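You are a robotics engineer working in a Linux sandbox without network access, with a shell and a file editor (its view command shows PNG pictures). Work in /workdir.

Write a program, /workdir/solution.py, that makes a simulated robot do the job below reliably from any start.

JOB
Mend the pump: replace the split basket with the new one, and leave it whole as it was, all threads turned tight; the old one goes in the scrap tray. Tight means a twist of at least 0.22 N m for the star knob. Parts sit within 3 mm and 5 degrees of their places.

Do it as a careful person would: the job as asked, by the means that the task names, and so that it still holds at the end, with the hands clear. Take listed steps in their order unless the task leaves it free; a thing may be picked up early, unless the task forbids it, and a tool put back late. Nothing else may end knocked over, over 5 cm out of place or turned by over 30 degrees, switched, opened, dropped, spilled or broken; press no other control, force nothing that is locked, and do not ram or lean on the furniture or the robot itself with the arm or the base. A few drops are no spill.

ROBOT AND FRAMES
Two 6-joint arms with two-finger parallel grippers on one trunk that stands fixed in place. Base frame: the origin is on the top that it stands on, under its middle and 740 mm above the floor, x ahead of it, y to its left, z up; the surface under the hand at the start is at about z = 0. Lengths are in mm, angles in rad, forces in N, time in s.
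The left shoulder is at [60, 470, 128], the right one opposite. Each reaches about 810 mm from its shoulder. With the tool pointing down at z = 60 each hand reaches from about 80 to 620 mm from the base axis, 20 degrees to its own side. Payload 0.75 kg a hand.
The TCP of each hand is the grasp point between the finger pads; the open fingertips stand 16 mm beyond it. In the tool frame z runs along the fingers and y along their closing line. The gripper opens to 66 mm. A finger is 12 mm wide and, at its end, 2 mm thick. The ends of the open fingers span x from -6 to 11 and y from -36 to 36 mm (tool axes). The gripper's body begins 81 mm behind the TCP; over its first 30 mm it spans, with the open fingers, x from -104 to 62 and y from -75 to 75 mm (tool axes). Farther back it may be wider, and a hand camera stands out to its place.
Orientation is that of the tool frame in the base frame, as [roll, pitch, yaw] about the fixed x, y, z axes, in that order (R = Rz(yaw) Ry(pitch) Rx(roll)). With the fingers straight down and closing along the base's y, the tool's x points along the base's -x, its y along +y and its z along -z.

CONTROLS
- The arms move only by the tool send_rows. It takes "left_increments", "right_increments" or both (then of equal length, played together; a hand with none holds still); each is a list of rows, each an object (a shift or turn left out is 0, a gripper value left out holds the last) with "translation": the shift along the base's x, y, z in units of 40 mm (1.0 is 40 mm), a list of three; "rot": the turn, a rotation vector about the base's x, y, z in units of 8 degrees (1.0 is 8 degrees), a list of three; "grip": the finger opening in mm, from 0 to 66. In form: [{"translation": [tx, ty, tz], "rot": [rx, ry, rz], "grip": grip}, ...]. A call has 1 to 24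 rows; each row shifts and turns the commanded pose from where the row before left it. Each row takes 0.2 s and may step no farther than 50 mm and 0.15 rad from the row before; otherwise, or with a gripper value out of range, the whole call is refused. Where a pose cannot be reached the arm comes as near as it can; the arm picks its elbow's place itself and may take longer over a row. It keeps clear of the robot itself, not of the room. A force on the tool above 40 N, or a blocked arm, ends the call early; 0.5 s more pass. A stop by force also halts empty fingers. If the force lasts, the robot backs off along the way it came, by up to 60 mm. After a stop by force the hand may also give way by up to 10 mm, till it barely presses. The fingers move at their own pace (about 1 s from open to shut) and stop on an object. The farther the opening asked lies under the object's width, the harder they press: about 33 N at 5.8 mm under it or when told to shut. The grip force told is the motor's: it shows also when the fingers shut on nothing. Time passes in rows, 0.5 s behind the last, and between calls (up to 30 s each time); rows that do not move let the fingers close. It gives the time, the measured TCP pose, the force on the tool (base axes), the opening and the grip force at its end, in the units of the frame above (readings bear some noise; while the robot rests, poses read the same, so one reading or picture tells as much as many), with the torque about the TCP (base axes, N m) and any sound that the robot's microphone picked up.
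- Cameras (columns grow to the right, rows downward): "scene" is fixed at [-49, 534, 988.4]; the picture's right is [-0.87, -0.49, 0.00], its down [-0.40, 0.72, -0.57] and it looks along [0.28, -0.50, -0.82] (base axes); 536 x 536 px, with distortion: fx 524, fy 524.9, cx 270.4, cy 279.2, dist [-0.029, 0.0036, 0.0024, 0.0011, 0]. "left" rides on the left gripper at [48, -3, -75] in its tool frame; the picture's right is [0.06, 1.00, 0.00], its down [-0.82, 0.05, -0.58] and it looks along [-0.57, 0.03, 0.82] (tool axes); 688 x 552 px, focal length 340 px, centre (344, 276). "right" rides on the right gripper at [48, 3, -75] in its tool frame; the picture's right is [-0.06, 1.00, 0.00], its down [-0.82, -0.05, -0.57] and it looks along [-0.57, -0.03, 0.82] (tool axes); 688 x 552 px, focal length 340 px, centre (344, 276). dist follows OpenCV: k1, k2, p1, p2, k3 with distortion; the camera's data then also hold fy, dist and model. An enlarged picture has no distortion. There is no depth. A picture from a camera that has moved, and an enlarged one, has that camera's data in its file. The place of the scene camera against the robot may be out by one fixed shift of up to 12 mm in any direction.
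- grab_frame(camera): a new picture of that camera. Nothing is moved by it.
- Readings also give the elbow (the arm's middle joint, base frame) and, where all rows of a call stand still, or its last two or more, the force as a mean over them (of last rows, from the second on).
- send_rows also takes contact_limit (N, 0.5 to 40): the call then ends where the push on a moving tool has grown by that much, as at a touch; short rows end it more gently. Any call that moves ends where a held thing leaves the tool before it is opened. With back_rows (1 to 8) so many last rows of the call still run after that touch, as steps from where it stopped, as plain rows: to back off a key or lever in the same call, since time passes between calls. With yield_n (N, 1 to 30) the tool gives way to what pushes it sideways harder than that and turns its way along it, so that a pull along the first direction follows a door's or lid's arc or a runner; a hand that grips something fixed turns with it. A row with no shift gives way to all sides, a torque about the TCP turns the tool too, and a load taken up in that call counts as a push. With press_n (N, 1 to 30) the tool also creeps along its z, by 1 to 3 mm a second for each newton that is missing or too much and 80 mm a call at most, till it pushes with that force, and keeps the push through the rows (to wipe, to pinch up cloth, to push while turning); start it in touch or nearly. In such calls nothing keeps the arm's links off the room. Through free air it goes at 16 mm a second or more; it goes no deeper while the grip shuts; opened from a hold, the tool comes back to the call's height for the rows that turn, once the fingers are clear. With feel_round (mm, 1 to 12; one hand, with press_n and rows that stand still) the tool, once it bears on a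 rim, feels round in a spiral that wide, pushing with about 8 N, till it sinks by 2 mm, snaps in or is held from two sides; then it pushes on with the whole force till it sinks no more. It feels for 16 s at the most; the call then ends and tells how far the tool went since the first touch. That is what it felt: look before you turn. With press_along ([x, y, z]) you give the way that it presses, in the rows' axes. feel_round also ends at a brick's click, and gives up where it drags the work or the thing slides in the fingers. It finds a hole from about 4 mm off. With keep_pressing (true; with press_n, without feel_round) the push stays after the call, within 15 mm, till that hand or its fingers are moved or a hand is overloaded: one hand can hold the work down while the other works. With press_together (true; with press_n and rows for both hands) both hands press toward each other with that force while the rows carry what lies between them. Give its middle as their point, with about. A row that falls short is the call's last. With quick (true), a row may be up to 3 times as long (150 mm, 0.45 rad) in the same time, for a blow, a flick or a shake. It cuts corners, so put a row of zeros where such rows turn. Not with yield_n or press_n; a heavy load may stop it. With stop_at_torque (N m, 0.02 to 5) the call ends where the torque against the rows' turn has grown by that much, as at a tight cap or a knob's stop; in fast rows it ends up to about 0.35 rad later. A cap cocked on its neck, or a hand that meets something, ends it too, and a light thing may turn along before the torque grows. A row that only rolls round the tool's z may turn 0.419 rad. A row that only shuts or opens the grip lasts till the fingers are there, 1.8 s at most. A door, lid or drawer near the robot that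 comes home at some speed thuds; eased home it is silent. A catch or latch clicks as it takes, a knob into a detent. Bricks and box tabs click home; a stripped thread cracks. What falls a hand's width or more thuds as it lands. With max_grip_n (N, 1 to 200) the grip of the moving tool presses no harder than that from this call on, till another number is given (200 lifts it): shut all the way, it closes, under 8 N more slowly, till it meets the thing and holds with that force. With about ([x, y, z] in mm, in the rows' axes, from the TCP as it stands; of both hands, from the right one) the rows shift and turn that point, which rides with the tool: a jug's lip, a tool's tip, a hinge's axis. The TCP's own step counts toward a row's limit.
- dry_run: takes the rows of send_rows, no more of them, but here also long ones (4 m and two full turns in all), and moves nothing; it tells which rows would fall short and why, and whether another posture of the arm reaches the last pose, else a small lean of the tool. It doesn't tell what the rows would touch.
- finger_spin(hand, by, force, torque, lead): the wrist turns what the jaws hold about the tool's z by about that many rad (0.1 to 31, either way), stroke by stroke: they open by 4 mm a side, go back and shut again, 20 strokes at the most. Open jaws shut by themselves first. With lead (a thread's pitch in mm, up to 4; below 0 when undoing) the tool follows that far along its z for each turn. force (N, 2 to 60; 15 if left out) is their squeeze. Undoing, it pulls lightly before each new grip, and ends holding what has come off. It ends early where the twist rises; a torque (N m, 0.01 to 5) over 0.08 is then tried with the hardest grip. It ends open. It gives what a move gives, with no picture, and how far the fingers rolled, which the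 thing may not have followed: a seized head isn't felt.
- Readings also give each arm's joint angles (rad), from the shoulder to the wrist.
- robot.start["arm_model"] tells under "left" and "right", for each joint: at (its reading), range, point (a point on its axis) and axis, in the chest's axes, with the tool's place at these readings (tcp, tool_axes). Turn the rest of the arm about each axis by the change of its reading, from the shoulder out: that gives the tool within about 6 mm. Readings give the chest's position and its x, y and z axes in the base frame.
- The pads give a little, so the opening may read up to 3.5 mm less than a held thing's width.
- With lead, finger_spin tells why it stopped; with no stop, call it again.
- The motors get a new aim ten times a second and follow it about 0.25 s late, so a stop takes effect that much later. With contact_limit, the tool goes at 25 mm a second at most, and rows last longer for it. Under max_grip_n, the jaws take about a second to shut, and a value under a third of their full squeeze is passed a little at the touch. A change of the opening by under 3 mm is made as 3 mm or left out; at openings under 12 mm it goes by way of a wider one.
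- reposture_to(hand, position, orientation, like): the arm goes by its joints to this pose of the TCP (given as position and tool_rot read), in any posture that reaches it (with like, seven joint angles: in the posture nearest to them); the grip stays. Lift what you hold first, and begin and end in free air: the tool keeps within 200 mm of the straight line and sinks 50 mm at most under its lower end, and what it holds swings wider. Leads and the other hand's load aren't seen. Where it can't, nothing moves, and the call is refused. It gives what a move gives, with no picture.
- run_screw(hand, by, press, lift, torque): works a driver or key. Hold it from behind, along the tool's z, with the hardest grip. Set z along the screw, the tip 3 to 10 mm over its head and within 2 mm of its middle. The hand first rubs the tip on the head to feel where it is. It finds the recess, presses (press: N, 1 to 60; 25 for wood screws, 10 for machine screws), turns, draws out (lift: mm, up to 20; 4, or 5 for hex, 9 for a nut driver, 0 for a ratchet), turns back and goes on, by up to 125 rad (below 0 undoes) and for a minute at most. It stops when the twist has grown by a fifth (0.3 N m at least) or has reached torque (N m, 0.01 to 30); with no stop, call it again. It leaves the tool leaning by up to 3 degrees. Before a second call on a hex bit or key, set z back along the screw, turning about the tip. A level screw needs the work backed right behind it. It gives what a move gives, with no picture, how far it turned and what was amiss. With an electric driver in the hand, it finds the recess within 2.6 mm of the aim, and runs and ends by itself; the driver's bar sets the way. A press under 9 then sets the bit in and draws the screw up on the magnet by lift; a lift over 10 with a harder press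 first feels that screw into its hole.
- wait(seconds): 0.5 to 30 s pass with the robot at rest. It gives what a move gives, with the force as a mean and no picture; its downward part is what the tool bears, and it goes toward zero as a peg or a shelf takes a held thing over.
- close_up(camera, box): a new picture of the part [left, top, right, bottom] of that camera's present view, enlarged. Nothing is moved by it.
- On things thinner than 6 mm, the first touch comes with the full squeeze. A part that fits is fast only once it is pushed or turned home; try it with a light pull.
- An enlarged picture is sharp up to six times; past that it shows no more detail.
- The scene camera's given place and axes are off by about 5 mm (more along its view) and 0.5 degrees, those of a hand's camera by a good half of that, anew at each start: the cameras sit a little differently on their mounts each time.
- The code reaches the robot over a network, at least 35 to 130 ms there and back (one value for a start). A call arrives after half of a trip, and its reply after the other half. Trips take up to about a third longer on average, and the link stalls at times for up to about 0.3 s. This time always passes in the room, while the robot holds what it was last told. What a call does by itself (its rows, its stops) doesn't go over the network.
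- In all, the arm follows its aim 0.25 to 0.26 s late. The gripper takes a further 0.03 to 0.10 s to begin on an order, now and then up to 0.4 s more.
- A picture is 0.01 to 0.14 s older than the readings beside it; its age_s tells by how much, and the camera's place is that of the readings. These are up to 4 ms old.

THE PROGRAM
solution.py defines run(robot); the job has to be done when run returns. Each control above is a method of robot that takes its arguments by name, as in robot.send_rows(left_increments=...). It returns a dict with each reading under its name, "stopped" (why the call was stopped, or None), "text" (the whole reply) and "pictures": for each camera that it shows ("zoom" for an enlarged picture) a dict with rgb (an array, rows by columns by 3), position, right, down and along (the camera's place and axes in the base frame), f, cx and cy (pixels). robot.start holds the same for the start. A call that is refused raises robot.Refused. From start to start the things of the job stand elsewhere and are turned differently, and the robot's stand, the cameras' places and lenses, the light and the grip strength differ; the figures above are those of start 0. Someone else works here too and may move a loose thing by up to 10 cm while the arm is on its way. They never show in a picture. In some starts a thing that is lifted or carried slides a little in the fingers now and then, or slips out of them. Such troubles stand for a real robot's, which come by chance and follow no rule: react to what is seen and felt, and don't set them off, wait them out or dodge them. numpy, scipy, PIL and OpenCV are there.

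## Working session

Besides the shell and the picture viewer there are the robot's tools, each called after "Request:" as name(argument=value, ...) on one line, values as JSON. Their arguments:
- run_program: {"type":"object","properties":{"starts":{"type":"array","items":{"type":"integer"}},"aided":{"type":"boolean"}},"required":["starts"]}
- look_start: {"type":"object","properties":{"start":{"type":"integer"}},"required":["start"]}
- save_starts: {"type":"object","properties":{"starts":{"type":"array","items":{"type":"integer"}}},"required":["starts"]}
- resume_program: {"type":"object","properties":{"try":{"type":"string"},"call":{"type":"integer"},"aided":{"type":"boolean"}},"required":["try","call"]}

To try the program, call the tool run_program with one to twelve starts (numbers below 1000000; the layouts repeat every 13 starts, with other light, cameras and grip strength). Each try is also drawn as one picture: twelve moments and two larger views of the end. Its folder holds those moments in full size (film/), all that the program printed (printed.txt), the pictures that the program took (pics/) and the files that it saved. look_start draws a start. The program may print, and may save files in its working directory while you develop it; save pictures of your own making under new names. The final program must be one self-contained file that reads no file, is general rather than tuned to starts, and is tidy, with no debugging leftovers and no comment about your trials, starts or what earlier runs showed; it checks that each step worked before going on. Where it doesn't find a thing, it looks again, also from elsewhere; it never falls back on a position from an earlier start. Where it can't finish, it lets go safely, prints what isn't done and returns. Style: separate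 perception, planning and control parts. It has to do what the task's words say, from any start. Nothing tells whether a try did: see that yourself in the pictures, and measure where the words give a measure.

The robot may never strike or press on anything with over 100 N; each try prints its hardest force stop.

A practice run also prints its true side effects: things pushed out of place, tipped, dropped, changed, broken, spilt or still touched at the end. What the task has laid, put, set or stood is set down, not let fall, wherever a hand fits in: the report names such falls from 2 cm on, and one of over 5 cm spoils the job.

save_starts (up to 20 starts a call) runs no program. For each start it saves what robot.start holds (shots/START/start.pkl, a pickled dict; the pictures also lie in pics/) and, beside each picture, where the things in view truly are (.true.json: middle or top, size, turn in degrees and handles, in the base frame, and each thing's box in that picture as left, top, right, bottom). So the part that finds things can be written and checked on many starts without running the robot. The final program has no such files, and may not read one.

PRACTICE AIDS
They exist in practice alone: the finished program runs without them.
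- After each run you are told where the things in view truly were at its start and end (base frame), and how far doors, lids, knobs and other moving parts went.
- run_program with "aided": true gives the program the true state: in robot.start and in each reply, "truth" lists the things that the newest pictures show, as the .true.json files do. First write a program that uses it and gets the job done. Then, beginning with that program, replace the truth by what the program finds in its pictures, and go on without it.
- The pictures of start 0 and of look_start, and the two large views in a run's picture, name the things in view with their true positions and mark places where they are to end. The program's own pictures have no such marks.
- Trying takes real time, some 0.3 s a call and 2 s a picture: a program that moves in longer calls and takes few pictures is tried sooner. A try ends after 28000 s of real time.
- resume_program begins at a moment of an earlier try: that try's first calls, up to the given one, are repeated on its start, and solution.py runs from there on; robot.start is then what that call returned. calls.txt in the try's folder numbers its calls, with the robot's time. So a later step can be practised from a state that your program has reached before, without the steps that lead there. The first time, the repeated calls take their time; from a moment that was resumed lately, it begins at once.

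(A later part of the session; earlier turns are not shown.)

```bash
cd /workdir && cat src/d_view.py src/e_scan.py
```

```text
# =============================================================================
# Perception: fitting a shape to a picture
# =============================================================================


class View:
    """A picture, with the pose that its camera is believed to have."""

    FAR = 1e5

    def __init__(self, picture, frame=None):
        self.rgb = picture["rgb"]
        self.height, self.width = self.rgb.shape[:2]
        self.focal = np.array([picture["f"], picture.get("fy", picture["f"])])
        self.centre = np.array([picture["cx"], picture["cy"]]) - 0.5
        self.dist = picture.get("dist")
        if frame is None:
            axes = np.column_stack([picture[name] for name in ("right", "down", "along")])
            frame = pose(picture["position"], Rotation.from_matrix(axes).as_matrix())
        self.frame = frame
        self.cover = np.full((self.height, self.width), self.FAR, np.float32)   # the depth past which things are blocked from view
        smooth = cv2.GaussianBlur(self.rgb.astype(np.float32), (0, 0), 0.7)
        red, green, blue = cv2.split(smooth + 12)
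        self.layers = cv2.merge([np.sqrt((red + green + blue) / 3) / 4,
                                 (red - green) / (red + green) * 1.6,
                                 (green - blue) / (green + blue) * 1.6])

    @property
    def eye(self):
        return self.frame[:3, 3]

    def project(self, points):
        """Pixels and depths of points."""
        local = within(self.frame, points)
        depth = local[..., 2]
        plane = local[..., :2] / np.maximum(depth, 1.0)[..., None]
        if self.dist is not None:
            k1, k2, p1, p2, k3 = self.dist
            x, y = np.clip(plane[..., 0], -1.5, 1.5), np.clip(plane[..., 1], -1.5, 1.5)
            r2 = x * x + y * y
            gain = 1 + r2 * (k1 + r2 * (k2 + r2 * k3))
            plane = np.stack([x * gain + 2 * p1 * x * y + p2 * (r2 + 2 * x * x),
                              y * gain + p1 * (r2 + 2 * y * y) + 2 * p2 * x * y], -1)
        return plane * self.focal + self.centre, depth

    def shows(self, points, margin=4):
        """Which points fall in the picture, clear of its blocked parts."""
        pixel, depth = self.project(points)
        inside = ((depth > 15) & (pixel.min(-1) >= margin)
                  & (pixel[..., 0] < self.width - margin) & (pixel[..., 1] < self.height - margin))
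        pixel = np.where(inside[..., None], pixel, 0).astype(int)
        return inside & (depth < self.cover[pixel[..., 1], pixel[..., 0]])

    def block(self, points, margin=0.0):
        """Block what lies behind the convex outline of points, widened by margin mm."""
        pixels, depth = self.project(points)
        if depth.min() > 15:
            outline = cv2.convexHull(np.round(np.clip(pixels, -5000, 5000)).astype(np.int32))
            cover = cv2.fillConvexPoly(self.cover.copy(), outline, depth.min() - margin)
            cv2.polylines(cover, [outline], True, depth.min() - margin, 1 + min(250, round(2 * margin * self.focal[0] / depth.min())))
            self.cover = np.minimum(self.cover, cover)

    def changed_since(self, earlier):
        """This view, with all blocked that looks as it did in an earlier one from the same place."""
        unlike = np.linalg.norm(cv2.blur(self.layers - earlier.layers, (3, 3)), axis=-1) > 0.25
        unlike = cv2.morphologyEx(unlike.astype(np.uint8), cv2.MORPH_OPEN, np.ones((3, 3)))
        self.cover *= cv2.dilate(unlike, np.ones((19, 19)))
        return self

    def sample(self, image, pixels):
        grid = np.ascontiguousarray(pixels, np.float32)
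        return cv2.remap(image, grid, None, cv2.INTER_LINEAR, borderMode=cv2.BORDER_REPLICATE)


def in_sight(shape, edges, eye):
    """Which edge points the shape itself lets be seen; coloured ones count on its outline only."""
    seen = ~shape.hides(eye, edges[:, :3])
    coloured = np.isin(edges[:, 9], (RED, YELLOW))
    if coloured.any():
        beside = edges[coloured, :3] + 3 * edges[coloured, 6:9]
        seen[coloured] &= ~shape.hides(2 * beside - eye, beside)
    return seen


def hidden_by(others, eye, points):
    """Which points lie behind any of the (shape, frame) pairs."""
    hidden = np.zeros(len(points), bool)
    for shape, frame in others:
        hidden |= shape.hides(within(frame, eye), within(frame, points), -1.0)
    return hidden


def visible_edges(view, shape, frame, others=()):
    """The shape's edge points that the view should show; others are (shape, frame) in the way."""
    eye = within(frame, view.eye)
    edges = shape.edges_from(eye)
    points = transform(frame, edges[:, :3])
    keep = view.shows(points) & in_sight(shape, edges, eye) & ~hidden_by(others, view.eye, points)
    edges = edges[keep]
    pixels, _ = view.project(points[keep])
    ahead, _ = view.project(transform(frame, edges[:, :3] + 0.5 * edges[:, 3:6]))
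    scale = 0.5 * view.focal[0] / np.maximum(view.project(points[keep])[1], 1)
    return edges[np.linalg.norm(ahead - pixels, axis=1) > 0.2 * scale]


def edge_pixels(view, edges, frame):
    """Pixels of edge points, and the unit normals there that point off their faces."""
    pixels, _ = view.project(transform(frame, edges[:, :3]))
    tangent = view.project(transform(frame, edges[:, :3] + 0.5 * edges[:, 3:6]))[0] - pixels
    out = view.project(transform(frame, edges[:, :3] + 0.5 * edges[:, 6:9]))[0] - pixels
    normal = np.c_[tangent[:, 1], -tangent[:, 0]] / np.maximum(np.linalg.norm(tangent, axis=1), 1e-9)[:, None]
    return pixels, normal * np.where((normal * out).sum(1) < 0, -1, 1)[:, None]


def contrast(slope, cues):
    """How strongly the slopes of the three layers (last axis) speak for the cues."""
    light, red, yellow = slope[..., 0], slope[..., 1], slope[..., 2]
    by_cue = [np.sqrt(light ** 2 + red ** 2 + yellow ** 2), -light, -red, -yellow, light]
    return np.choose(np.asarray(cues, int), by_cue)


def find_edges(view, pixels, normals, cues, reach):
    """Search along each normal; gives the offset of the likeliest edge and its weight."""
    count = int(reach) + 3
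    steps = np.arange(-count, count + 1)
    grid = pixels[:, None] + steps[None, :, None] * normals[:, None]
    sideways = np.c_[-normals[:, 1], normals[:, 0]][:, None]
    profile = np.mean([view.sample(view.layers, grid + s * sideways) for s in (-2, -1, 0, 1, 2)], axis=0)
    slope = contrast((profile[:, 2:] - profile[:, :-2]) / 2, cues[:, None])
    left, middle, right = slope[:, :-2], slope[:, 1:-1], slope[:, 2:]
    offset = steps[2:-2] + np.clip(0.5 * (left - right) / np.minimum(left - 2 * middle + right, -1e-9), -0.5, 0.5)
    strength = np.where((middle > np.maximum(left, 0)) & (middle >= right), middle, 0)
    weight = np.clip((strength - 0.012) / 0.03, 0, 1)
    best = np.argmax(weight * np.sqrt(strength) * np.exp(-2 * (offset / reach) ** 2), axis=1)
    index = np.arange(len(pixels))
    return offset[index, best], weight[index, best]


@dataclass
class Fit:
    frame: np.ndarray        # the fitted pose
    information: np.ndarray  # what the picture alone tells about a nudge about the pivot
    support: float           # share of the expected edge points that were found in place
    count: int               # number of expected edge points

    def is_good(self, support=0.6, count=24):
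        return self.support >= support and self.count >= count


def fit_shape(view, shape, frame, doubt, pivot=None, others=(), reach=12.0, start=None):
    """Move shape from frame until its edges match the picture's.

    doubt is the covariance of frame as a nudge about pivot; start is a better first guess.
    """
    pivot = frame[:3, 3] if pivot is None else pivot
    prior = np.linalg.inv(doubt)
    change = np.zeros(6)
    if start is not None:
        motion = start @ inverse(frame)
        change = np.r_[transform(motion, pivot) - pivot, rotation_vector(motion[:3, :3])]
    probes = np.diag([0.05, 0.05, 0.05, 3e-4, 3e-4, 3e-4])
    information, support, count = np.zeros((6, 6)), 0.0, 0
    for search in [r for r in (32, 24, 16, 12, 8, 6, 4) if r <= reach] + [3, 2.5, 2.5]:
        now = nudge(change, pivot) @ frame
        edges = visible_edges(view, shape, now, others)
        if len(edges) < 8:
            return Fit(frame, np.zeros((6, 6)), 0.0, len(edges))
        pixels, normals = edge_pixels(view, edges, now)
        offset, weight = find_edges(view, pixels, normals, edges[:, 9], search)
        jacobian = np.column_stack([
            ((view.project(transform(nudge(change + probe, pivot) @ frame, edges[:, :3]))[0] - pixels)
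             * normals).sum(1) / probe.sum() for probe in probes])
        step = np.zeros(6)
        for tolerance in (search, search / 2, search / 3, search / 3):
            trust = weight / (1 + ((offset - jacobian @ step) / tolerance) ** 2) ** 2 / (0.7 + search / 3) ** 2
            information = jacobian.T @ (trust[:, None] * jacobian)
            step = np.linalg.solve(information + prior, jacobian.T @ (trust * offset) - prior @ change)
        change += step
        support = float(np.mean((weight > 0.2) & (np.abs(offset - jacobian @ step) < 1.2)))
        count = len(edges)
    return Fit(nudge(change, pivot) @ frame, information, support, count)


def best_shifts(view, shape, frame, radius, others=(), keep=3):
    """Poses near frame at which the outline, slid up to radius pixels over the picture, matches best, with scores."""
    edges = visible_edges(view, shape, frame, others)
    if len(edges) < 8:
        return []
    edges = edges[::1 + len(edges) // 250]
    pixels, normals = edge_pixels(view, edges, frame)
    layers = cv2.GaussianBlur(view.layers, (0, 0), 2.5)
    steps = np.arange(-(radius // 3), radius // 3 + 1) * 3.0
    shifts = np.stack(np.meshgrid(steps, steps), -1).reshape(-1, 2)
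    grid = pixels[:, None] + shifts[None]
    slope = view.sample(layers, grid + 3 * normals[:, None]) - view.sample(layers, grid - 3 * normals[:, None])
    depth = view.project(transform(frame, edges[:, :3]).mean(0))[1]
    free = view.sample(view.cover, grid) > depth
    score = (np.clip(contrast(slope, edges[:, 9:]), -0.1, 0.3) * free).mean(0).reshape(len(steps), -1).astype(np.float32)
    peaks = np.flatnonzero(score >= cv2.dilate(score, np.ones((5, 5))))
    return [(score.flat[i], shifted(frame, view.frame[:3, :2] @ shifts[i] * depth / view.focal[0]))
            for i in peaks[np.argsort(-score.flat[peaks])[:keep]]]


def best_of(fits):
    """The fit that explains most, where one that shows little of the shape counts for less."""
    most = max(fit.count for fit in fits)
    return max(fits, key=lambda fit: fit.support * min(fit.count, 0.8 * most))


def search_shape(view, shape, frame, doubt, pivot=None, others=(), radius=45):
    """Like fit_shape, for a frame that may be out by up to radius pixels and turned in the picture."""
    middle = transform(frame, shape.edges[:, :3].mean(0))
    ray = (middle - view.eye) / length(middle - view.eye)
    turns = min(2, int(math.sqrt(ray @ doubt[3:, 3:] @ ray) / (2 * DEG))) if radius > 24 else 0
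    guesses = [guess for turn in range(-turns, turns + 1) for guess in
               best_shifts(view, shape, nudge(np.r_[0, 0, 0, ray * turn * 4.5 * DEG], middle) @ frame, radius, others)]
    starts = [None] + [start for _, start in sorted(guesses, key=lambda guess: -guess[0])[:3 + turns]]
    return best_of([fit_shape(view, shape, frame, doubt, pivot, others, 12, start) for start in starts])


# =============================================================================
# Perception: searching a wide area, and the free parts of the table
# =============================================================================


SHOULDERS = ((60, 470), (60, -470))


def level_grid(centre, half, step, z):
    """Points on a level square; rows run along y, columns along x."""
    marks = np.arange(-round(half / step), round(half / step) + 1) * step
    x, y = np.meshgrid(centre[0] + marks, centre[1] + marks)
    return np.stack([x, y, np.full_like(x, z)], -1)


def level_slopes(view, grid, step):
    """The slopes of the picture's layers along x and y over a grid; 0 where it is not in view."""
    pixels, depth = view.project(grid)
    seen = view.shows(grid)
    stride = step * view.focal[0] / np.median(depth[seen]) if seen.any() else 1.0
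    layers = view.sample(cv2.GaussianBlur(view.layers, (0, 0), max(0.3, 0.4 * stride)), pixels)
    layers = cv2.GaussianBlur(layers, (0, 0), 0.8)
    return [np.gradient(layers, axis=axis) * seen[..., None] for axis in (1, 0)]


def flattened(shape, yaw, eye):
    """The edge points that eye sees of a turned shape, slid along its rays onto a few levels, with their normals there and cues."""
    edges = shape.edges_from(eye @ turn_z(yaw))
    edges = edges[in_sight(shape, edges, eye @ turn_z(yaw))]
    edges = Shape(edges[::1 + len(edges) // 130]).placed(upright(0, 0, 0, yaw)).edges
    rays = (edges[:, :3] - eye) / (edges[:, 2:3] - eye[2])
    points = edges[:, :3] - rays * wrap(edges[:, 2:3], 6)
    normals, outs = np.cross(edges[:, 3:6] - rays * edges[:, 5:6], UP), edges[:, 6:9] - rays * edges[:, 8:9]
    return points, normals * np.sign((normals * outs).sum(1))[:, None], edges[:, 9]


def scan(view, shape, period, centre, half, keep=5):
    """The likeliest upright frames of shape, on the level of centre and up to half mm from it."""
    radius = np.linalg.norm(shape.edges[:, :2], axis=1).max()
    step = max(radius / 60, 1.2 * length(centre - view.eye) / view.focal[0], 1.2)
    border, size = round((radius + 8) / step), 2 * round(half / step) + 1
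    slopes, answers = {}, {}

    def answer(z, cue, sector):
        if z not in slopes:
            slopes[z] = level_slopes(view, level_grid(centre, (size // 2 + border) * step, step, centre[2] + z), step)
        if (z, cue, sector) not in answers:
            (along_x, along_y), c, s = slopes[z], math.cos(sector * TURN / 16), math.sin(sector * TURN / 16)
            across, along = contrast(c * along_x + s * along_y, cue), contrast(c * along_y - s * along_x, cue)
            answers[z, cue, sector] = np.clip(across - 0.7 * np.abs(along), -0.03, 0.03 if cue == ANY else 0.08)
        return answers[z, cue, sector]

    yaws = np.linspace(0, period, max(1, math.ceil(period * radius / step / 3)), endpoint=False)
    scores = np.zeros((len(yaws), size, size), np.float32)
    for score, yaw in zip(scores, yaws):
        points, normals, cues = flattened(shape, yaw, view.eye - centre)
        for point, normal, cue in zip(points, normals, cues):
            column, row = np.clip(border + np.round(point[:2] / step).astype(int), 0, 2 * border)
            sector = round(bearing(normal) / TURN * 16) % 16
            score += answer(round(point[2]), int(cue), sector)[row:row + size, column:column + size] / len(points)
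    frames, places = [], level_grid(centre, half, step, centre[2])
    for _ in range(keep):
        turn, row, column = np.unravel_index(np.argmax(scores), scores.shape)
        frames.append(upright(*places[row, column], yaws[turn]))
        alike = np.abs(wrap(yaws - yaws[turn], period or TURN)) * radius < 50
        scores[alike, max(0, row - 5):row + 6, max(0, column - 5):column + 6] = -1
    return frames


def by_merit(fits):
    return sorted(fits, key=lambda fit: -fit.support ** 3 * math.sqrt(fit.count))


def candidates(view, shape, period, centre, half, taken=(), others=()):
    """Fits of an upright shape in an area, away from the taken frames, best first."""
    frames = [frame for frame in scan(view, shape, period, centre, half)
              if all(length((frame - other)[:2, 3]) > 35 for other in taken)]
    return by_merit(search_shape(view, shape, frame, spread(6, 6, 6, 1, 1, 3), None, others, 9) for frame in frames)


def free_doubt(view, kind, frame):
    """How far a fallen part may lie from frame, most of all along the line of sight and about its own axis; and the pivot."""
    middle = transform(frame, kind.middle)
    ray, axis = np.r_[10 * (middle - view.eye) / length(middle - view.eye), 0, 0, 0], np.r_[0, 0, 0, 12 * DEG * frame[:3, 2]]
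    return spread(5, 5, 5, 5, 5, 5) + np.outer(ray, ray) + np.outer(axis, axis), middle


def lightness(view, points):
    return view.sample(view.layers, view.project(points)[0])[..., 0]


def handle_turn(view, frame):
    """The turn about its axis that lays the handle of a standing basket, which is light throughout, on the one in the picture."""
    spine = [(x, y, 126 if abs(x) < 20 else 100) for x in range(-36, 37, 3) for y in (-2, 0, 2)]
    turns = [upright(0, 0, 0, turn * DEG) for turn in range(-90, 90, 2)]
    points = np.array([transform(frame @ turn, spine) for turn in turns])
    light = np.where(view.shows(points), lightness(view, points), np.median(lightness(view, points)))
    return turns[np.argmax(np.percentile(light, 20, axis=1) + light.mean(1))]


def shows_bore(view, frame):
    """Whether what looks like the top of a knob has the dark bore of its underside in it."""
    light = lightness(view, transform(frame, level_grid((0, 0), 7, 1, 27)))
    return light.min() < 0.7 * np.median(light)


def fit_freely(view, kind, frame, others, radius):
    """Fit a part that need not stand upright and may be rolled any way about its axis."""
    rolls = {STAR_KNOB: (0, -20, 20), STRAINER_BASKET: (0, -30, 30, -60, 60, 90)}.get(kind, (0,))
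    fit = best_of([search_shape(view, kind.whole, frame @ upright(0, 0, 0, roll * DEG), *free_doubt(view, kind, frame), others, radius)
                   for roll in rolls])
    if lean_of(fit.frame) < 30 * DEG and kind is STRAINER_BASKET:
        return fit_shape(view, kind.whole, fit.frame @ handle_turn(view, fit.frame), *free_doubt(view, kind, frame), others, 4)
    if lean_of(fit.frame) < 30 * DEG and kind is STAR_KNOB and shows_bore(view, fit.frame):
        fit.support = 0.0
    return fit


def fallen_candidates(view, kind, areas, others):
    """Fits of a part that has come to rest in any way in one of the areas (middle and half side), best first."""
    frames = []
    for lean in kind.leans:
        rest = kind.resting(lean)
        shape, period = kind.whole.placed(rest), TURN if lean % 180 else kind.period
        frames += [frame @ rest for centre, half in areas for frame in scan(view, shape, period, centre, half, 3)]
    return by_merit(fit_shape(view, kind.whole, frame, *free_doubt(view, kind, frame), others) for frame in frames)


def followed(view, shape, period, frame, taken, others):
    """Where a thing has been moved to; frame itself, unless the view clearly shows it gone and nearby."""
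    fit = search_shape(view, shape, frame, spread(6, 6, 3, 0.3, 0.3, 2), None, others, 9)
    if fit.is_good(0.0, 28) and not fit.is_good(0.5):
        for fit in candidates(view, shape, period, frame[:3, 3], 130, taken, others)[:1]:
            if fit.is_good(0.65):
                return levelled(fit.frame, frame[2, 3])
    return frame


class Table:
    """A map of the table top that has been seen to be bare, and of the wide areas in which anything may stand."""

    CENTRE, HALF, STEP = (200.0, 0.0), 640, 4.0
    TALLEST = 275.0     # of the things that may stand there

    def __init__(self):
        self.grid = level_grid(self.CENTRE, self.HALF, self.STEP, 0.0)
        self.bare = np.zeros(self.grid.shape[:2], bool)
        self.votes, self.depth = np.zeros(self.bare.shape), np.zeros(self.bare.shape)
        self.from_unknown = np.full(self.bare.shape, -1e3)

    def depths(self, area):
        return cv2.distanceTransform(area.astype(np.uint8), cv2.DIST_L2, 5) * self.STEP

    def observe(self, view, weight, known, things):
        """Add the even surface under, round and between the known things on the table, unless things hide it."""
        seen = view.shows(self.grid) & (np.linalg.norm(self.grid - view.eye, axis=-1) < 1.9 * view.eye[2])
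        seen[seen] = ~things.hides(view.eye, self.grid[seen], -8.0)
        rgb = cv2.medianBlur(view.sample(view.rgb, view.project(self.grid)[0]), 5)
        red, green, blue = cv2.split(np.log(cv2.GaussianBlur(rgb.astype(np.float32), (0, 0), 1.0) + 15))
        colour = np.stack([(red + green + blue) / 3, 4 * (red - green), 4 * (green - blue)], -1)
        even = seen & (np.linalg.norm(np.gradient(colour, axis=(0, 1)), axis=(0, -1)) < 0.055)
        feet = np.vstack([known.skin()[:, :2], SHOULDERS])
        sure = self.bare | ((self.grid[..., :2] > feet.min(0)) & (self.grid[..., :2] < feet.max(0))).all(-1)
        beside = known.gap(self.grid + UP)
        near, bare = sure | (beside < 60), beside < 0
        for sample in self.patches(even, sure, 500):
            unlike = np.linalg.norm(colour - np.median(colour[sample & sure], axis=0), axis=-1)
            bare |= np.any([bare] + self.patches(even & (unlike < 0.45), near & (unlike < 0.25), 30), axis=0)
        self.votes += np.where(bare, 1.0, np.where(even, -0.25, -0.7) * seen) * weight
        self.bare = cv2.morphologyEx((self.votes > 0).astype(np.uint8), cv2.MORPH_CLOSE, np.ones((5, 5))) > 0
        self.bare[[0, -1]] = self.bare[:, [0, -1]] = False
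        self.depth = self.depths(self.bare)
        unknown = ~self.bare & (things.gap(self.grid + UP * 10) > 10)
        unknown &= self.depths(self.depths(unknown) < 70) < 95
        self.from_unknown = self.depths(~unknown) - self.depths(unknown)

    @staticmethod
    def patches(area, seeds, least):
        """The connected parts of an area that hold at least so many of the seeds."""
        labels = cv2.connectedComponents(cv2.morphologyEx(area.astype(np.uint8), cv2.MORPH_OPEN, np.ones((5, 5))), connectivity=4)[1]
        return [labels == label for label in np.flatnonzero(np.bincount(labels[seeds]) >= least) if label > 0]

    def rule_out(self, point):
        """Take a place that has turned out to be of no use off the map."""
        self.bare &= np.linalg.norm((self.grid - point)[..., :2], axis=-1) > 45
        self.depth = self.depths(self.bare)

    def cells(self, points):
        index = np.clip(np.round((points[..., :2] - self.grid[0, 0, :2]) / self.STEP).astype(int), 0, len(self.depth) - 1)
        return index[..., 1], index[..., 0]

    def room(self, points):
        """How far points lie inside the bare parts."""
        return self.depth[self.cells(points)]

    def clearance(self, points):
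        """How far points lie beside or over whatever may stand in the unknown areas."""
        return np.maximum(self.from_unknown[self.cells(points)], points[..., 2] - self.TALLEST)
```

```bash
cd /workdir && cat src/f_world.py src/h_plan.py
```

```text
# =============================================================================
# Perception: what is where
# =============================================================================

ROBOT = (cylinder(55, 0, 80) + joined(cylinder(32, z, z + 80, (-0.3 * (z - 20), 0)) for z in range(80, 720, 80))
         + joined(cylinder(102, 0, 20, (x, y)) + cylinder(68, 0, 170, (x, y)) + box((-140, y - 45, 0), (0, y + 45, 75))
                  for x, y in SHOULDERS))
NO_GO = ROBOT + box((-900, 690, -100), (900, 990, 990)) + box((-900, -990, -100), (900, -690, 990))   # with what lies past its sides


class World:
    """The pump, the loose parts and the table, in the base frame."""

    def __init__(self):
        self.pump = None
        self.table = Table()
        self.knobs = [Part("star knob", STAR_KNOB, upright(0, y, KNOB_Z)) for y in (STUD_Y, -STUD_Y)]
        self.bar = Part("clamp bar", CLAMP_BAR, upright(0, 0, BAR_Z, TURN / 4))
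        self.lid = Part("strainer lid", STRAINER_LID, upright(0, 0, LID_Z))
        self.old = Part("split basket", STRAINER_BASKET, upright(0, 0, BASKET_Z))
        self.new = Part("new basket", STRAINER_BASKET, self.old.seat)
        self.tray = Part("scrap tray", SCRAP_TRAY)
        self.parts = self.knobs + [self.bar, self.lid, self.old, self.new, self.tray]
        for part in self.knobs + [self.bar, self.lid, self.old]:
            part.mount = part.seat

    def frame_of(self, part):
        return part.frame if part.mount is None else self.pump @ part.mount

    def twins(self, part):
        """The frames of the other parts that look like a part."""
        frames = [self.frame_of(other) for other in self.parts if other.kind is part.kind and other is not part]
        return [frame for frame in frames if frame is not None]

    def landing_areas(self, part, centre, half):
        """Where a part may have fallen, up to half mm from centre: onto the table, the pot or its own seat."""
        pot = self.pump[:3, 3]
        levels = (RIM_Z + 6, part.seat[2, 3]) if length((centre - pot)[:2]) < half + 110 else ()
        return [(centre * (1, 1, 0), half)] + [(pot + UP * z, 110) for z in levels]

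    def note_landing(self, part, frame):
        """Take in that a part is at frame, on its seat or not; a knob on its stud can only be level."""
        mount = inverse(self.pump) @ frame
        part.frame, part.mount = frame, None
        if length((mount - part.seat)[:2, 3]) < 12 and mount[2, 3] > part.seat[2, 3] - 12 and lean_of(mount) < 18 * DEG:
            level = upright(*part.seat[:2, 3], mount[2, 3], yaw_of(mount))
            part.frame, part.mount = None, level if part.kind is STAR_KNOB else mount

    def pump_shape(self, but=None):
        """The pump with the parts that show on it, in its own frame."""
        shut = self.lid.mount is not None
        shown = [part for part in self.parts if part.mount is not None and part is not but
                 and not (shut and part.kind is STRAINER_BASKET)]
        return joined([PUMP] + [OPEN_POT] * (not shut) + [part.kind.shape.placed(part.mount) for part in shown])

    def loose(self, but=()):
        """The things that stand on the table."""
        return joined(part.kind.shape.placed(part.frame) for part in self.parts if part.frame is not None and part not in but)

    def things(self, *but):
        """Everything that stands about, but for the given parts."""
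        pump = [] if self.pump is None else [self.pump_shape(but[0] if but else None).placed(self.pump)]
        return joined(pump + [self.loose(but)])

    def taken(self, part):
        """What leaves no room for a part on the table: the other things and the places kept for them; the baskets take turns."""
        others = [other for other in self.parts if other is not part and {other.kind, part.kind} != {STRAINER_BASKET}]
        return joined([self.things(part), ROBOT] + [other.kind.shape.placed(other.berth) for other in others if other.berth is not None])


# =============================================================================
# Planning: holds, places and routes.  A hold is a part's pose in the tool's frame.
# =============================================================================

APPROACH = 35.0     # the straight way into a grasp, along the fingers
MARGIN = 25.0       # what the hand keeps clear of things by, where it can
LEAST_GAP = 10.0
LEAST_EASE = 0.3
LEAST_SWING = 45 * DEG
ANYWHERE, SEAT, TRAY_PLACE = "table", "seat", "tray"


@lru_cache
def hand_points(opening):
    """Points on the fingers, the gripper's body and the wrist, in the tool's frame."""
    shape = box((-30, -75, -125), (30, 75, -81)) + box((-104, -35, -135), (70, 35, -81)) + cylinder(42, -230, -125)
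    shape += box((35, -25, -81), (70, 25, -62))
    for low_x, high_x, thick, low_z, high_z in ((-6, 11, 4, 4, 16), (-15, 16, 17, -20, 4), (-29, 21, 36, -81, -20)):
        shape += box((low_x, opening / 2, low_z), (high_x, opening / 2 + thick, high_z))
        shape += box((low_x, -opening / 2 - thick, low_z), (high_x, -opening / 2, high_z))
    return shape.skin(26)


def opening_for(part):
    return part.width + 17


def pad_of(kind):
    """The point of the tool that takes a part's handle; a knob's is on the wrist's axis."""
    return np.array([0.0 if kind is STAR_KNOB else 2.5, 0.0, kind.depth])


def grasp_of(kind, frame, axes):
    """The tool pose, with these axes, that takes a part at frame by its handle."""
    return pose(transform(frame, UP * kind.handle) - axes @ pad_of(kind), axes)


def hold_for(kind, heading, tilt):
    return inverse(grasp_of(kind, np.eye(4), pointing(heading, tilt)))


def usual_holds(part, outward, on_pump):
    """Holds on a standing part; outward is the heading, in its frame, away from the arm."""
    on_stud = on_pump and part.kind is STAR_KNOB
    turns = (0,) if on_stud else (0, -30, 30, -60, 60, -90, 90)
    headings = (0.0, math.pi) if part.flat else [outward + turn * DEG for turn in turns]
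    return [hold_for(part.kind, heading, tilt * DEG) for heading in headings for tilt in range(0, 41, 2 if on_stud else 4)]


def rescue_holds(part):
    """Holds from all round on a fallen part, in which the hand stays clear of the part and, by the fingertips if need be, over what it lies on."""
    frame, shape, hand = part.frame, part.kind.whole, hand_points(opening_for(part))
    floor = transform(frame, shape.skin(8))[:, 2].min()
    steps = int(np.clip(lean_of(frame) / DEG + 24, 40, 176) / 8)
    for heading in (0.0, math.pi) if part.flat else bearing(-frame[2, :3]) + np.arange(12) * TURN / 12:
        for step in range(-steps, steps + 1):
            holds = [shifted(hold_for(part.kind, heading, step * 8 * DEG), UP * back) for back in range(0, 15 - part.kind.depth, 3)]
            yield from [hold for hold in holds if transform(frame @ inverse(hold), hand)[:, 2].min() > floor + 1.5
                        and shape.gap(within(hold, hand)).min() > 0][:1]


def tilt_of(hold):
    """How far the fingers lean from the held part's axis."""
    return math.acos(np.clip(-hold[2, 2], -1, 1))


def stance(kind, hold):
    """How a held part meets the table at the origin: upright, or leaning as far as it takes to keep the hand up."""
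    body, behind = hand_points(kind.width), upright(0, 0, 0, -bearing(-hold[2, :3]))
    for lean in range(0, 121, 4):
        frame = inverse(behind) @ kind.resting(-lean) @ behind if lean else np.eye(4)
        if transform(frame @ inverse(hold), body[body[:, 2] < -30])[:, 2].min() > LEAST_GAP + 2:
            break
    return frame


def backed(tool, distance=APPROACH):
    return shifted(tool, -distance * tool[:3, 2])


def level_axes(tool):
    """Upright axes with y under the fingers' closing line."""
    return turn_z(bearing(tool[:3, 1]) - TURN / 4)


def hangs_straight(axes):
    return -axes[2, 2] > math.cos(3 * DEG)


def lift_for(part, on_pump):
    """How far a part goes straight up from its place before it is free."""
    if not on_pump:
        return 60.0 if part.kind is STRAINER_BASKET else 40.0
    return (RIM_Z + 28 if part.kind is STRAINER_BASKET else STUD_TOP + 13) - part.seat[2, 3]


@dataclass
class Carry:
    """A way to take a part: with which arm, how held, to which goal, and to which spot if it is to change hands there."""
    cost: float
    side: str
    hold: np.ndarray
    goal: str
    relay: np.ndarray = None


class Planner:
    def __init__(self, world, chains):
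        self.world, self.chains = world, chains

    # --- single poses ---

    def rest_pose(self, side, swing=0.0, radius=240.0):
        """Up and out of the way, swung by so much toward the middle."""
        shoulder = self.chains[side].shoulder
        heading = -math.copysign(swing, shoulder[1])
        return pose(shoulder * (1, 1, 0) + turn_z(heading) @ (radius, 0, 345), pointing(heading, 5 * DEG))

    def look_poses(self, side, point, distance):
        """Poses from which the hand's camera sees point clear of the fingers, from about that far if it can."""
        chain, things = self.chains[side], self.world.things()
        heading, obstacles, hand = bearing(point - chain.shoulder), things + NO_GO, hand_points(OPEN)
        for farther in (0, 50, 100, 160, -50):
            sight = np.array([48, 0, -75]) + (distance + farther) * np.array([-math.sin(15 * DEG), 0, math.cos(15 * DEG)])
            for tilt in range(0, 61, 5):
                axes = pointing(heading, tilt * DEG)
                tool = pose(point - axes @ sight, axes)
                points = transform(tool, hand)
                if chain.ease(tool) > 0.6 and min(obstacles.gap(points).min(), self.world.table.clearance(points).min()) > MARGIN:
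                    yield tool
                    break

    def raised(self, side, tool, rise):
        """The tool pose so much higher, leaning outward as far as its reach demands, or None."""
        chain = self.chains[side]
        axis = np.cross(tool[:3, 3] - chain.shoulder, UP)
        for lean in range(0, 31, 5):
            higher = nudge(np.r_[UP * rise, axis / length(axis) * lean * DEG], tool[:3, 3]) @ tool
            if chain.ease(higher) > LEAST_EASE:
                return higher
        return None

    def swing(self, side, frame, axes):
        """How far the tool can turn either way, from these axes, about a knob on its stud."""
        if hangs_straight(axes):
            return 2.6
        top = levelled(frame, KNOB_Z + THREAD)
        for turn in range(80, 0, -5):
            if all(self.chains[side].ease(grasp_of(STAR_KNOB, top, turn_z(s * turn * DEG) @ axes)) > 0.55 for s in (-1, 1)):
                return turn * DEG
        return 0.0

    # --- holds and places ---

    def strain(self, side, part, frame, hold, on_pump, obstacles):
        """How awkward it is to have a part so held at frame; None where it can't be done, with less to spare once it is held."""
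        chain, tool, held = self.chains[side], frame @ inverse(hold), self.world.frame_of(part) is None
        ease = min(chain.ease(t) for t in (tool, shifted(tool, UP * lift_for(part, on_pump)), backed(tool)))
        if ease < (0 if held else LEAST_EASE):
            return None
        if on_pump and part.kind is STAR_KNOB and not held and self.swing(side, frame, tool[:3, :3]) < LEAST_SWING:
            return None
        hand = hand_points(opening_for(part))
        points, tips = transform(tool, hand), hand[:, 2] >= -30
        gap = min((obstacles.gap(points) + LEAST_GAP * tips * part.fallen).min(), points[~tips, 2].min(),
                  PUMP.gap(within(self.world.pump, points[~tips])).min())
        if gap < (4 if held else LEAST_GAP):
            return None
        q = chain.angles(tool)
        return (14 * (1 - ease) + 3 * abs(q[5]) + 6 * abs(q[3]) + max(0.0, MARGIN - gap)
                + 0.3 * max(0.0, -self.world.table.clearance(points).min()))

    def obstacles_for(self, part, on_pump):
        """What the whole hand has to keep clear of at a part; on the pump, the fingertips may come near that."""
        return NO_GO + (self.world.loose([part]) if on_pump else self.world.things(part))

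    def holds(self, side, part, frame, on_pump):
        """The holds in which an arm can take a part at frame, as (cost, hold), best first."""
        obstacles, outward = self.obstacles_for(part, on_pump), bearing(frame[:3, 3] - self.chains[side].shoulder)
        found = []
        for hold in rescue_holds(part) if part.fallen else usual_holds(part, outward - yaw_of(frame), on_pump):
            strain = self.strain(side, part, frame, hold, on_pump, obstacles)
            if strain is not None:
                tilt = max(tilt_of(hold), tilt_of(frame @ inverse(hold))) / DEG
                found.append((strain + tilt * (2 if part.kind is STAR_KNOB else 0.7), hold))
        return sorted(found, key=lambda option: option[0])

    def facing(self, side, position, hold, turns):
        """Frames at position in which the hand points outward, but for the turns (degrees)."""
        outward = bearing(position - self.chains[side].shoulder) - bearing(-hold[0, :3])
        return [upright(*position, outward + turn * DEG) for turn in turns]

    def spots(self, side, part):
        """Bare places on the table for a part, as (cost, position), best first."""
        world, radius = self.world, np.abs(part.kind.shape.edges[:, :2]).max()
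        reach = 0.5 * radius if part.kind is CLAMP_BAR else radius
        places = world.table.grid[::5, ::5].reshape(-1, 3)
        room = np.minimum(world.table.room(places), world.taken(part).gap(places + UP * 10) - 15) - reach
        out = np.linalg.norm((places - self.chains[side].shoulder)[:, :2], axis=1)
        excess = [(70 - room) / 2.5, (120 - places[:, 0]) / 8, (np.abs(places[:, 1]) - 430) / 12,
                  (130 - ROBOT.gap(places + UP * 150)) / 4]
        cost = np.abs(out - 360) / 12 + np.linalg.norm(places - world.pump[:3, 3], axis=1) / 60 + np.maximum(excess, 0).sum(0)
        order = [i for i in np.argsort(cost) if room[i] > 14 and 190 < out[i] < 640]
        return [(cost[i], places[i]) for i in order]

    def with_room(self, part, frames):
        """Those of the frames at which a part stands on bare table, clear of everything else."""
        skin = part.kind.shape.skin() * (1, 1, 0)
        points = np.array([transform(frame, skin) for frame in frames])
        free = (self.world.table.room(points).min(1) > 12) & (self.world.taken(part).gap(points + UP * 10).min(1) > 28)
        return [frame for frame, is_free in zip(frames, free) if is_free]

    def places(self, side, part, hold, goal):
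        """Where a held part can go, as (cost, frame), best first."""
        world, kind = self.world, part.kind
        obstacles = self.obstacles_for(part, goal == SEAT)
        if goal == SEAT:
            seat = world.pump @ part.seat
            if kind is STAR_KNOB:
                groups = [[(0.0, frame) for frame in self.facing(side, seat[:3, 3], hold, (0,))]]
            else:
                turns = (0, 180) if kind.flat else range(0, 360, 30)
                groups = [[(0.0 if turn == 0 else 4.0 if kind.flat else 25.0, seat @ upright(0, 0, 0, turn * DEG)) for turn in turns]]
        elif goal == TRAY_PLACE:
            groups = [[(abs(x) + abs(y), frame) for x in (0, -12, 12) for y in (0, -12, 12) for frame in
                       self.facing(side, transform(world.tray.frame, (x, y, TRAY_FLOOR)), hold, range(-90, 91, 30))]]
        else:
            if world.old.mount is not None:
                obstacles += BASKET.placed(world.tray.frame)
            spots = ([] if part.berth is None else [(0.0, part.berth[:3, 3])]) + self.spots(side, part)[:150]
            standing = stance(kind, hold)
            groups = ([(cost, frame @ standing) for frame in self.with_room(part, self.facing(side, spot, hold, range(-90, 91, 30)))]
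                      for cost, spot in spots)
        found = []
        for group in groups:
            strains = [(cost, frame, self.strain(side, part, frame, hold, goal == SEAT, obstacles)) for cost, frame in group]
            found += [(cost + strain, frame) for cost, frame, strain in strains if strain is not None]
            if len(found) > 25:
                break
        return sorted(found, key=lambda option: option[0])

    def direct(self, part, frame, on_pump, goal, sides):
        """The best way to bring a part from frame to goal in one hold, or None."""
        best = None
        for side in sides:
            for cost, hold in self.holds(side, part, frame, on_pump)[:2 if goal == ANYWHERE and not part.fallen else None]:
                if best is not None and cost >= best.cost:
                    break
                places = self.places(side, part, hold, goal)
                if places:
                    total = cost + places[0][0] * (0.5 if goal == ANYWHERE else 1.0)
                    if best is None or total < best.cost:
                        best = Carry(total, side, hold, goal)
        return best

    def carry(self, part, goal):
        """The best way to bring a part to goal, or None; it is first stood on the table if it has fallen or has to change hands."""
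        frame, on_pump, goal = self.world.frame_of(part), part.mount is not None, ANYWHERE if part.fallen else goal
        best = self.direct(part, frame, on_pump, goal, self.chains)
        if goal == ANYWHERE or (best is not None and best.cost < 55):
            return best
        for second in self.chains:
            onward = self.direct(part, self.world.pump @ part.seat if goal == SEAT else self.world.tray.frame, goal == SEAT, goal, [second])
            if onward is None:
                continue
            for first in self.chains:
                relay = self.relay(part, frame, on_pump, first, second, goal)
                if relay is not None and (best is None or relay.cost < best.cost):
                    best = relay
        return best

    def relay(self, part, frame, on_pump, first, second, goal):
        """A spot to which one arm can bring a part and from which the second can take it to goal, or None."""
        holds, obstacles = self.holds(first, part, frame, on_pump)[:8], self.obstacles_for(part, False)
        shoulders = [self.chains[side].shoulder for side in (first, second)]
        spots = sorted(self.spots(first, part), key=lambda s: s[0] / 4 + max(length(s[1] - p) for p in shoulders) / 10)
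        for _, spot in spots[:40 if holds else 0]:
            for place in self.with_room(part, [upright(*spot, turn * DEG) for turn in range(0, 360, 30)]):
                strains = [(cost, hold, self.strain(first, part, place, hold, False, obstacles)) for cost, hold in holds]
                ways = [(cost + strain, hold) for cost, hold, strain in strains if strain is not None]
                onward = self.direct(part, place, False, goal, [second]) if ways else None
                if onward is not None:
                    cost, hold = min(ways, key=lambda way: way[0])
                    return Carry(30 + max(cost, onward.cost), first, hold, ANYWHERE, place)
        return None

    def keep_berths(self):
        """Keep places on the table for the baskets that change hands and for the parts that come off; tells whether all got one."""
        world = self.world
        for part in world.parts:
            part.berth = None
        for part, goal in [(world.old, TRAY_PLACE), (world.new, SEAT)] + [(part, ANYWHERE) for part in [world.lid, world.bar] + world.knobs]:
            way = self.carry(part, goal)
            if way is None:
                return False
            part.berth = self.places(way.side, part, way.hold, goal)[0][1] if goal == ANYWHERE else way.relay
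        return True

    # --- routes ---

    def route(self, side, start, goal, points, obstacles):
        """Tool poses between which the arm can go by its joints from start to goal, or None.

        points are those of the hand and its load, in the tool's frame.
        """
        chain = self.chains[side]

        def gaps(q):
            """From the known things and from the unknown areas; and where the tool is."""
            _, joints, tool = chain.links(q)
            cloud = transform(tool, points)
            forearm = np.linspace(joints[2], joints[3], 7)
            known = min(obstacles.gap(cloud).min(), obstacles.gap(forearm).min() - 40, cloud[:, 2].min() + 8, chain.elbow_room(q))
            return np.array([known, self.world.table.clearance(cloud).min()]), tool[:3, 3]

        nodes = [start, goal]
        for end in (start, goal):
            nodes += [self.raised(side, end, rise) for rise in (40, 90, 150, 220, 300) if end[2, 3] + rise < 520]
            for rise in (0, 70):
                nodes += [self.raised(side, shifted(end, turn_z(turn * DEG) @ (100, 0, 0)), rise) for turn in range(0, 360, 45)]
        nodes = [node for node in nodes if node is not None]
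        postures = np.array([chain.angles(node) for node in nodes])
        ends = [gaps(q) for q in postures[:2]]

        def toll(q):
            """What it costs to pass through a posture that comes near things."""
            room, place = gaps(q)
            near_ends = [at_end - (1.5, 20) + np.array([0.3, 0.15]) * length(place - end) for at_end, end in ends]
            due = np.min([(MARGIN, 10)] + near_ends, axis=0)
            return np.inf if room[0] < min(due[0], LEAST_GAP) else np.maximum(due - room, 0) @ (300, 15)

        lengths = np.linalg.norm((postures[:, None] - postures) * [400, 450, 350, 100, 150, 30], axis=-1) + 60
        costs, checked = lengths + [toll(q) for q in postures], set()
        while True:
            before = dijkstra(costs, indices=0, return_predecessors=True)[1]
            if before[1] < 0:
                return None
            order = [1]
            while order[0] != 0:
                order.insert(0, before[order[0]])
            legs = [leg for leg in zip(order, order[1:]) if leg not in checked]
            if not legs:
                return [nodes[i] for i in order[1:]]
            a, b = legs[0]
            costs[a, b] += max(map(toll, np.linspace(postures[a], postures[b], 3 + int(lengths[a, b] / 22))[1:-1]))
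            checked.add((a, b))
```

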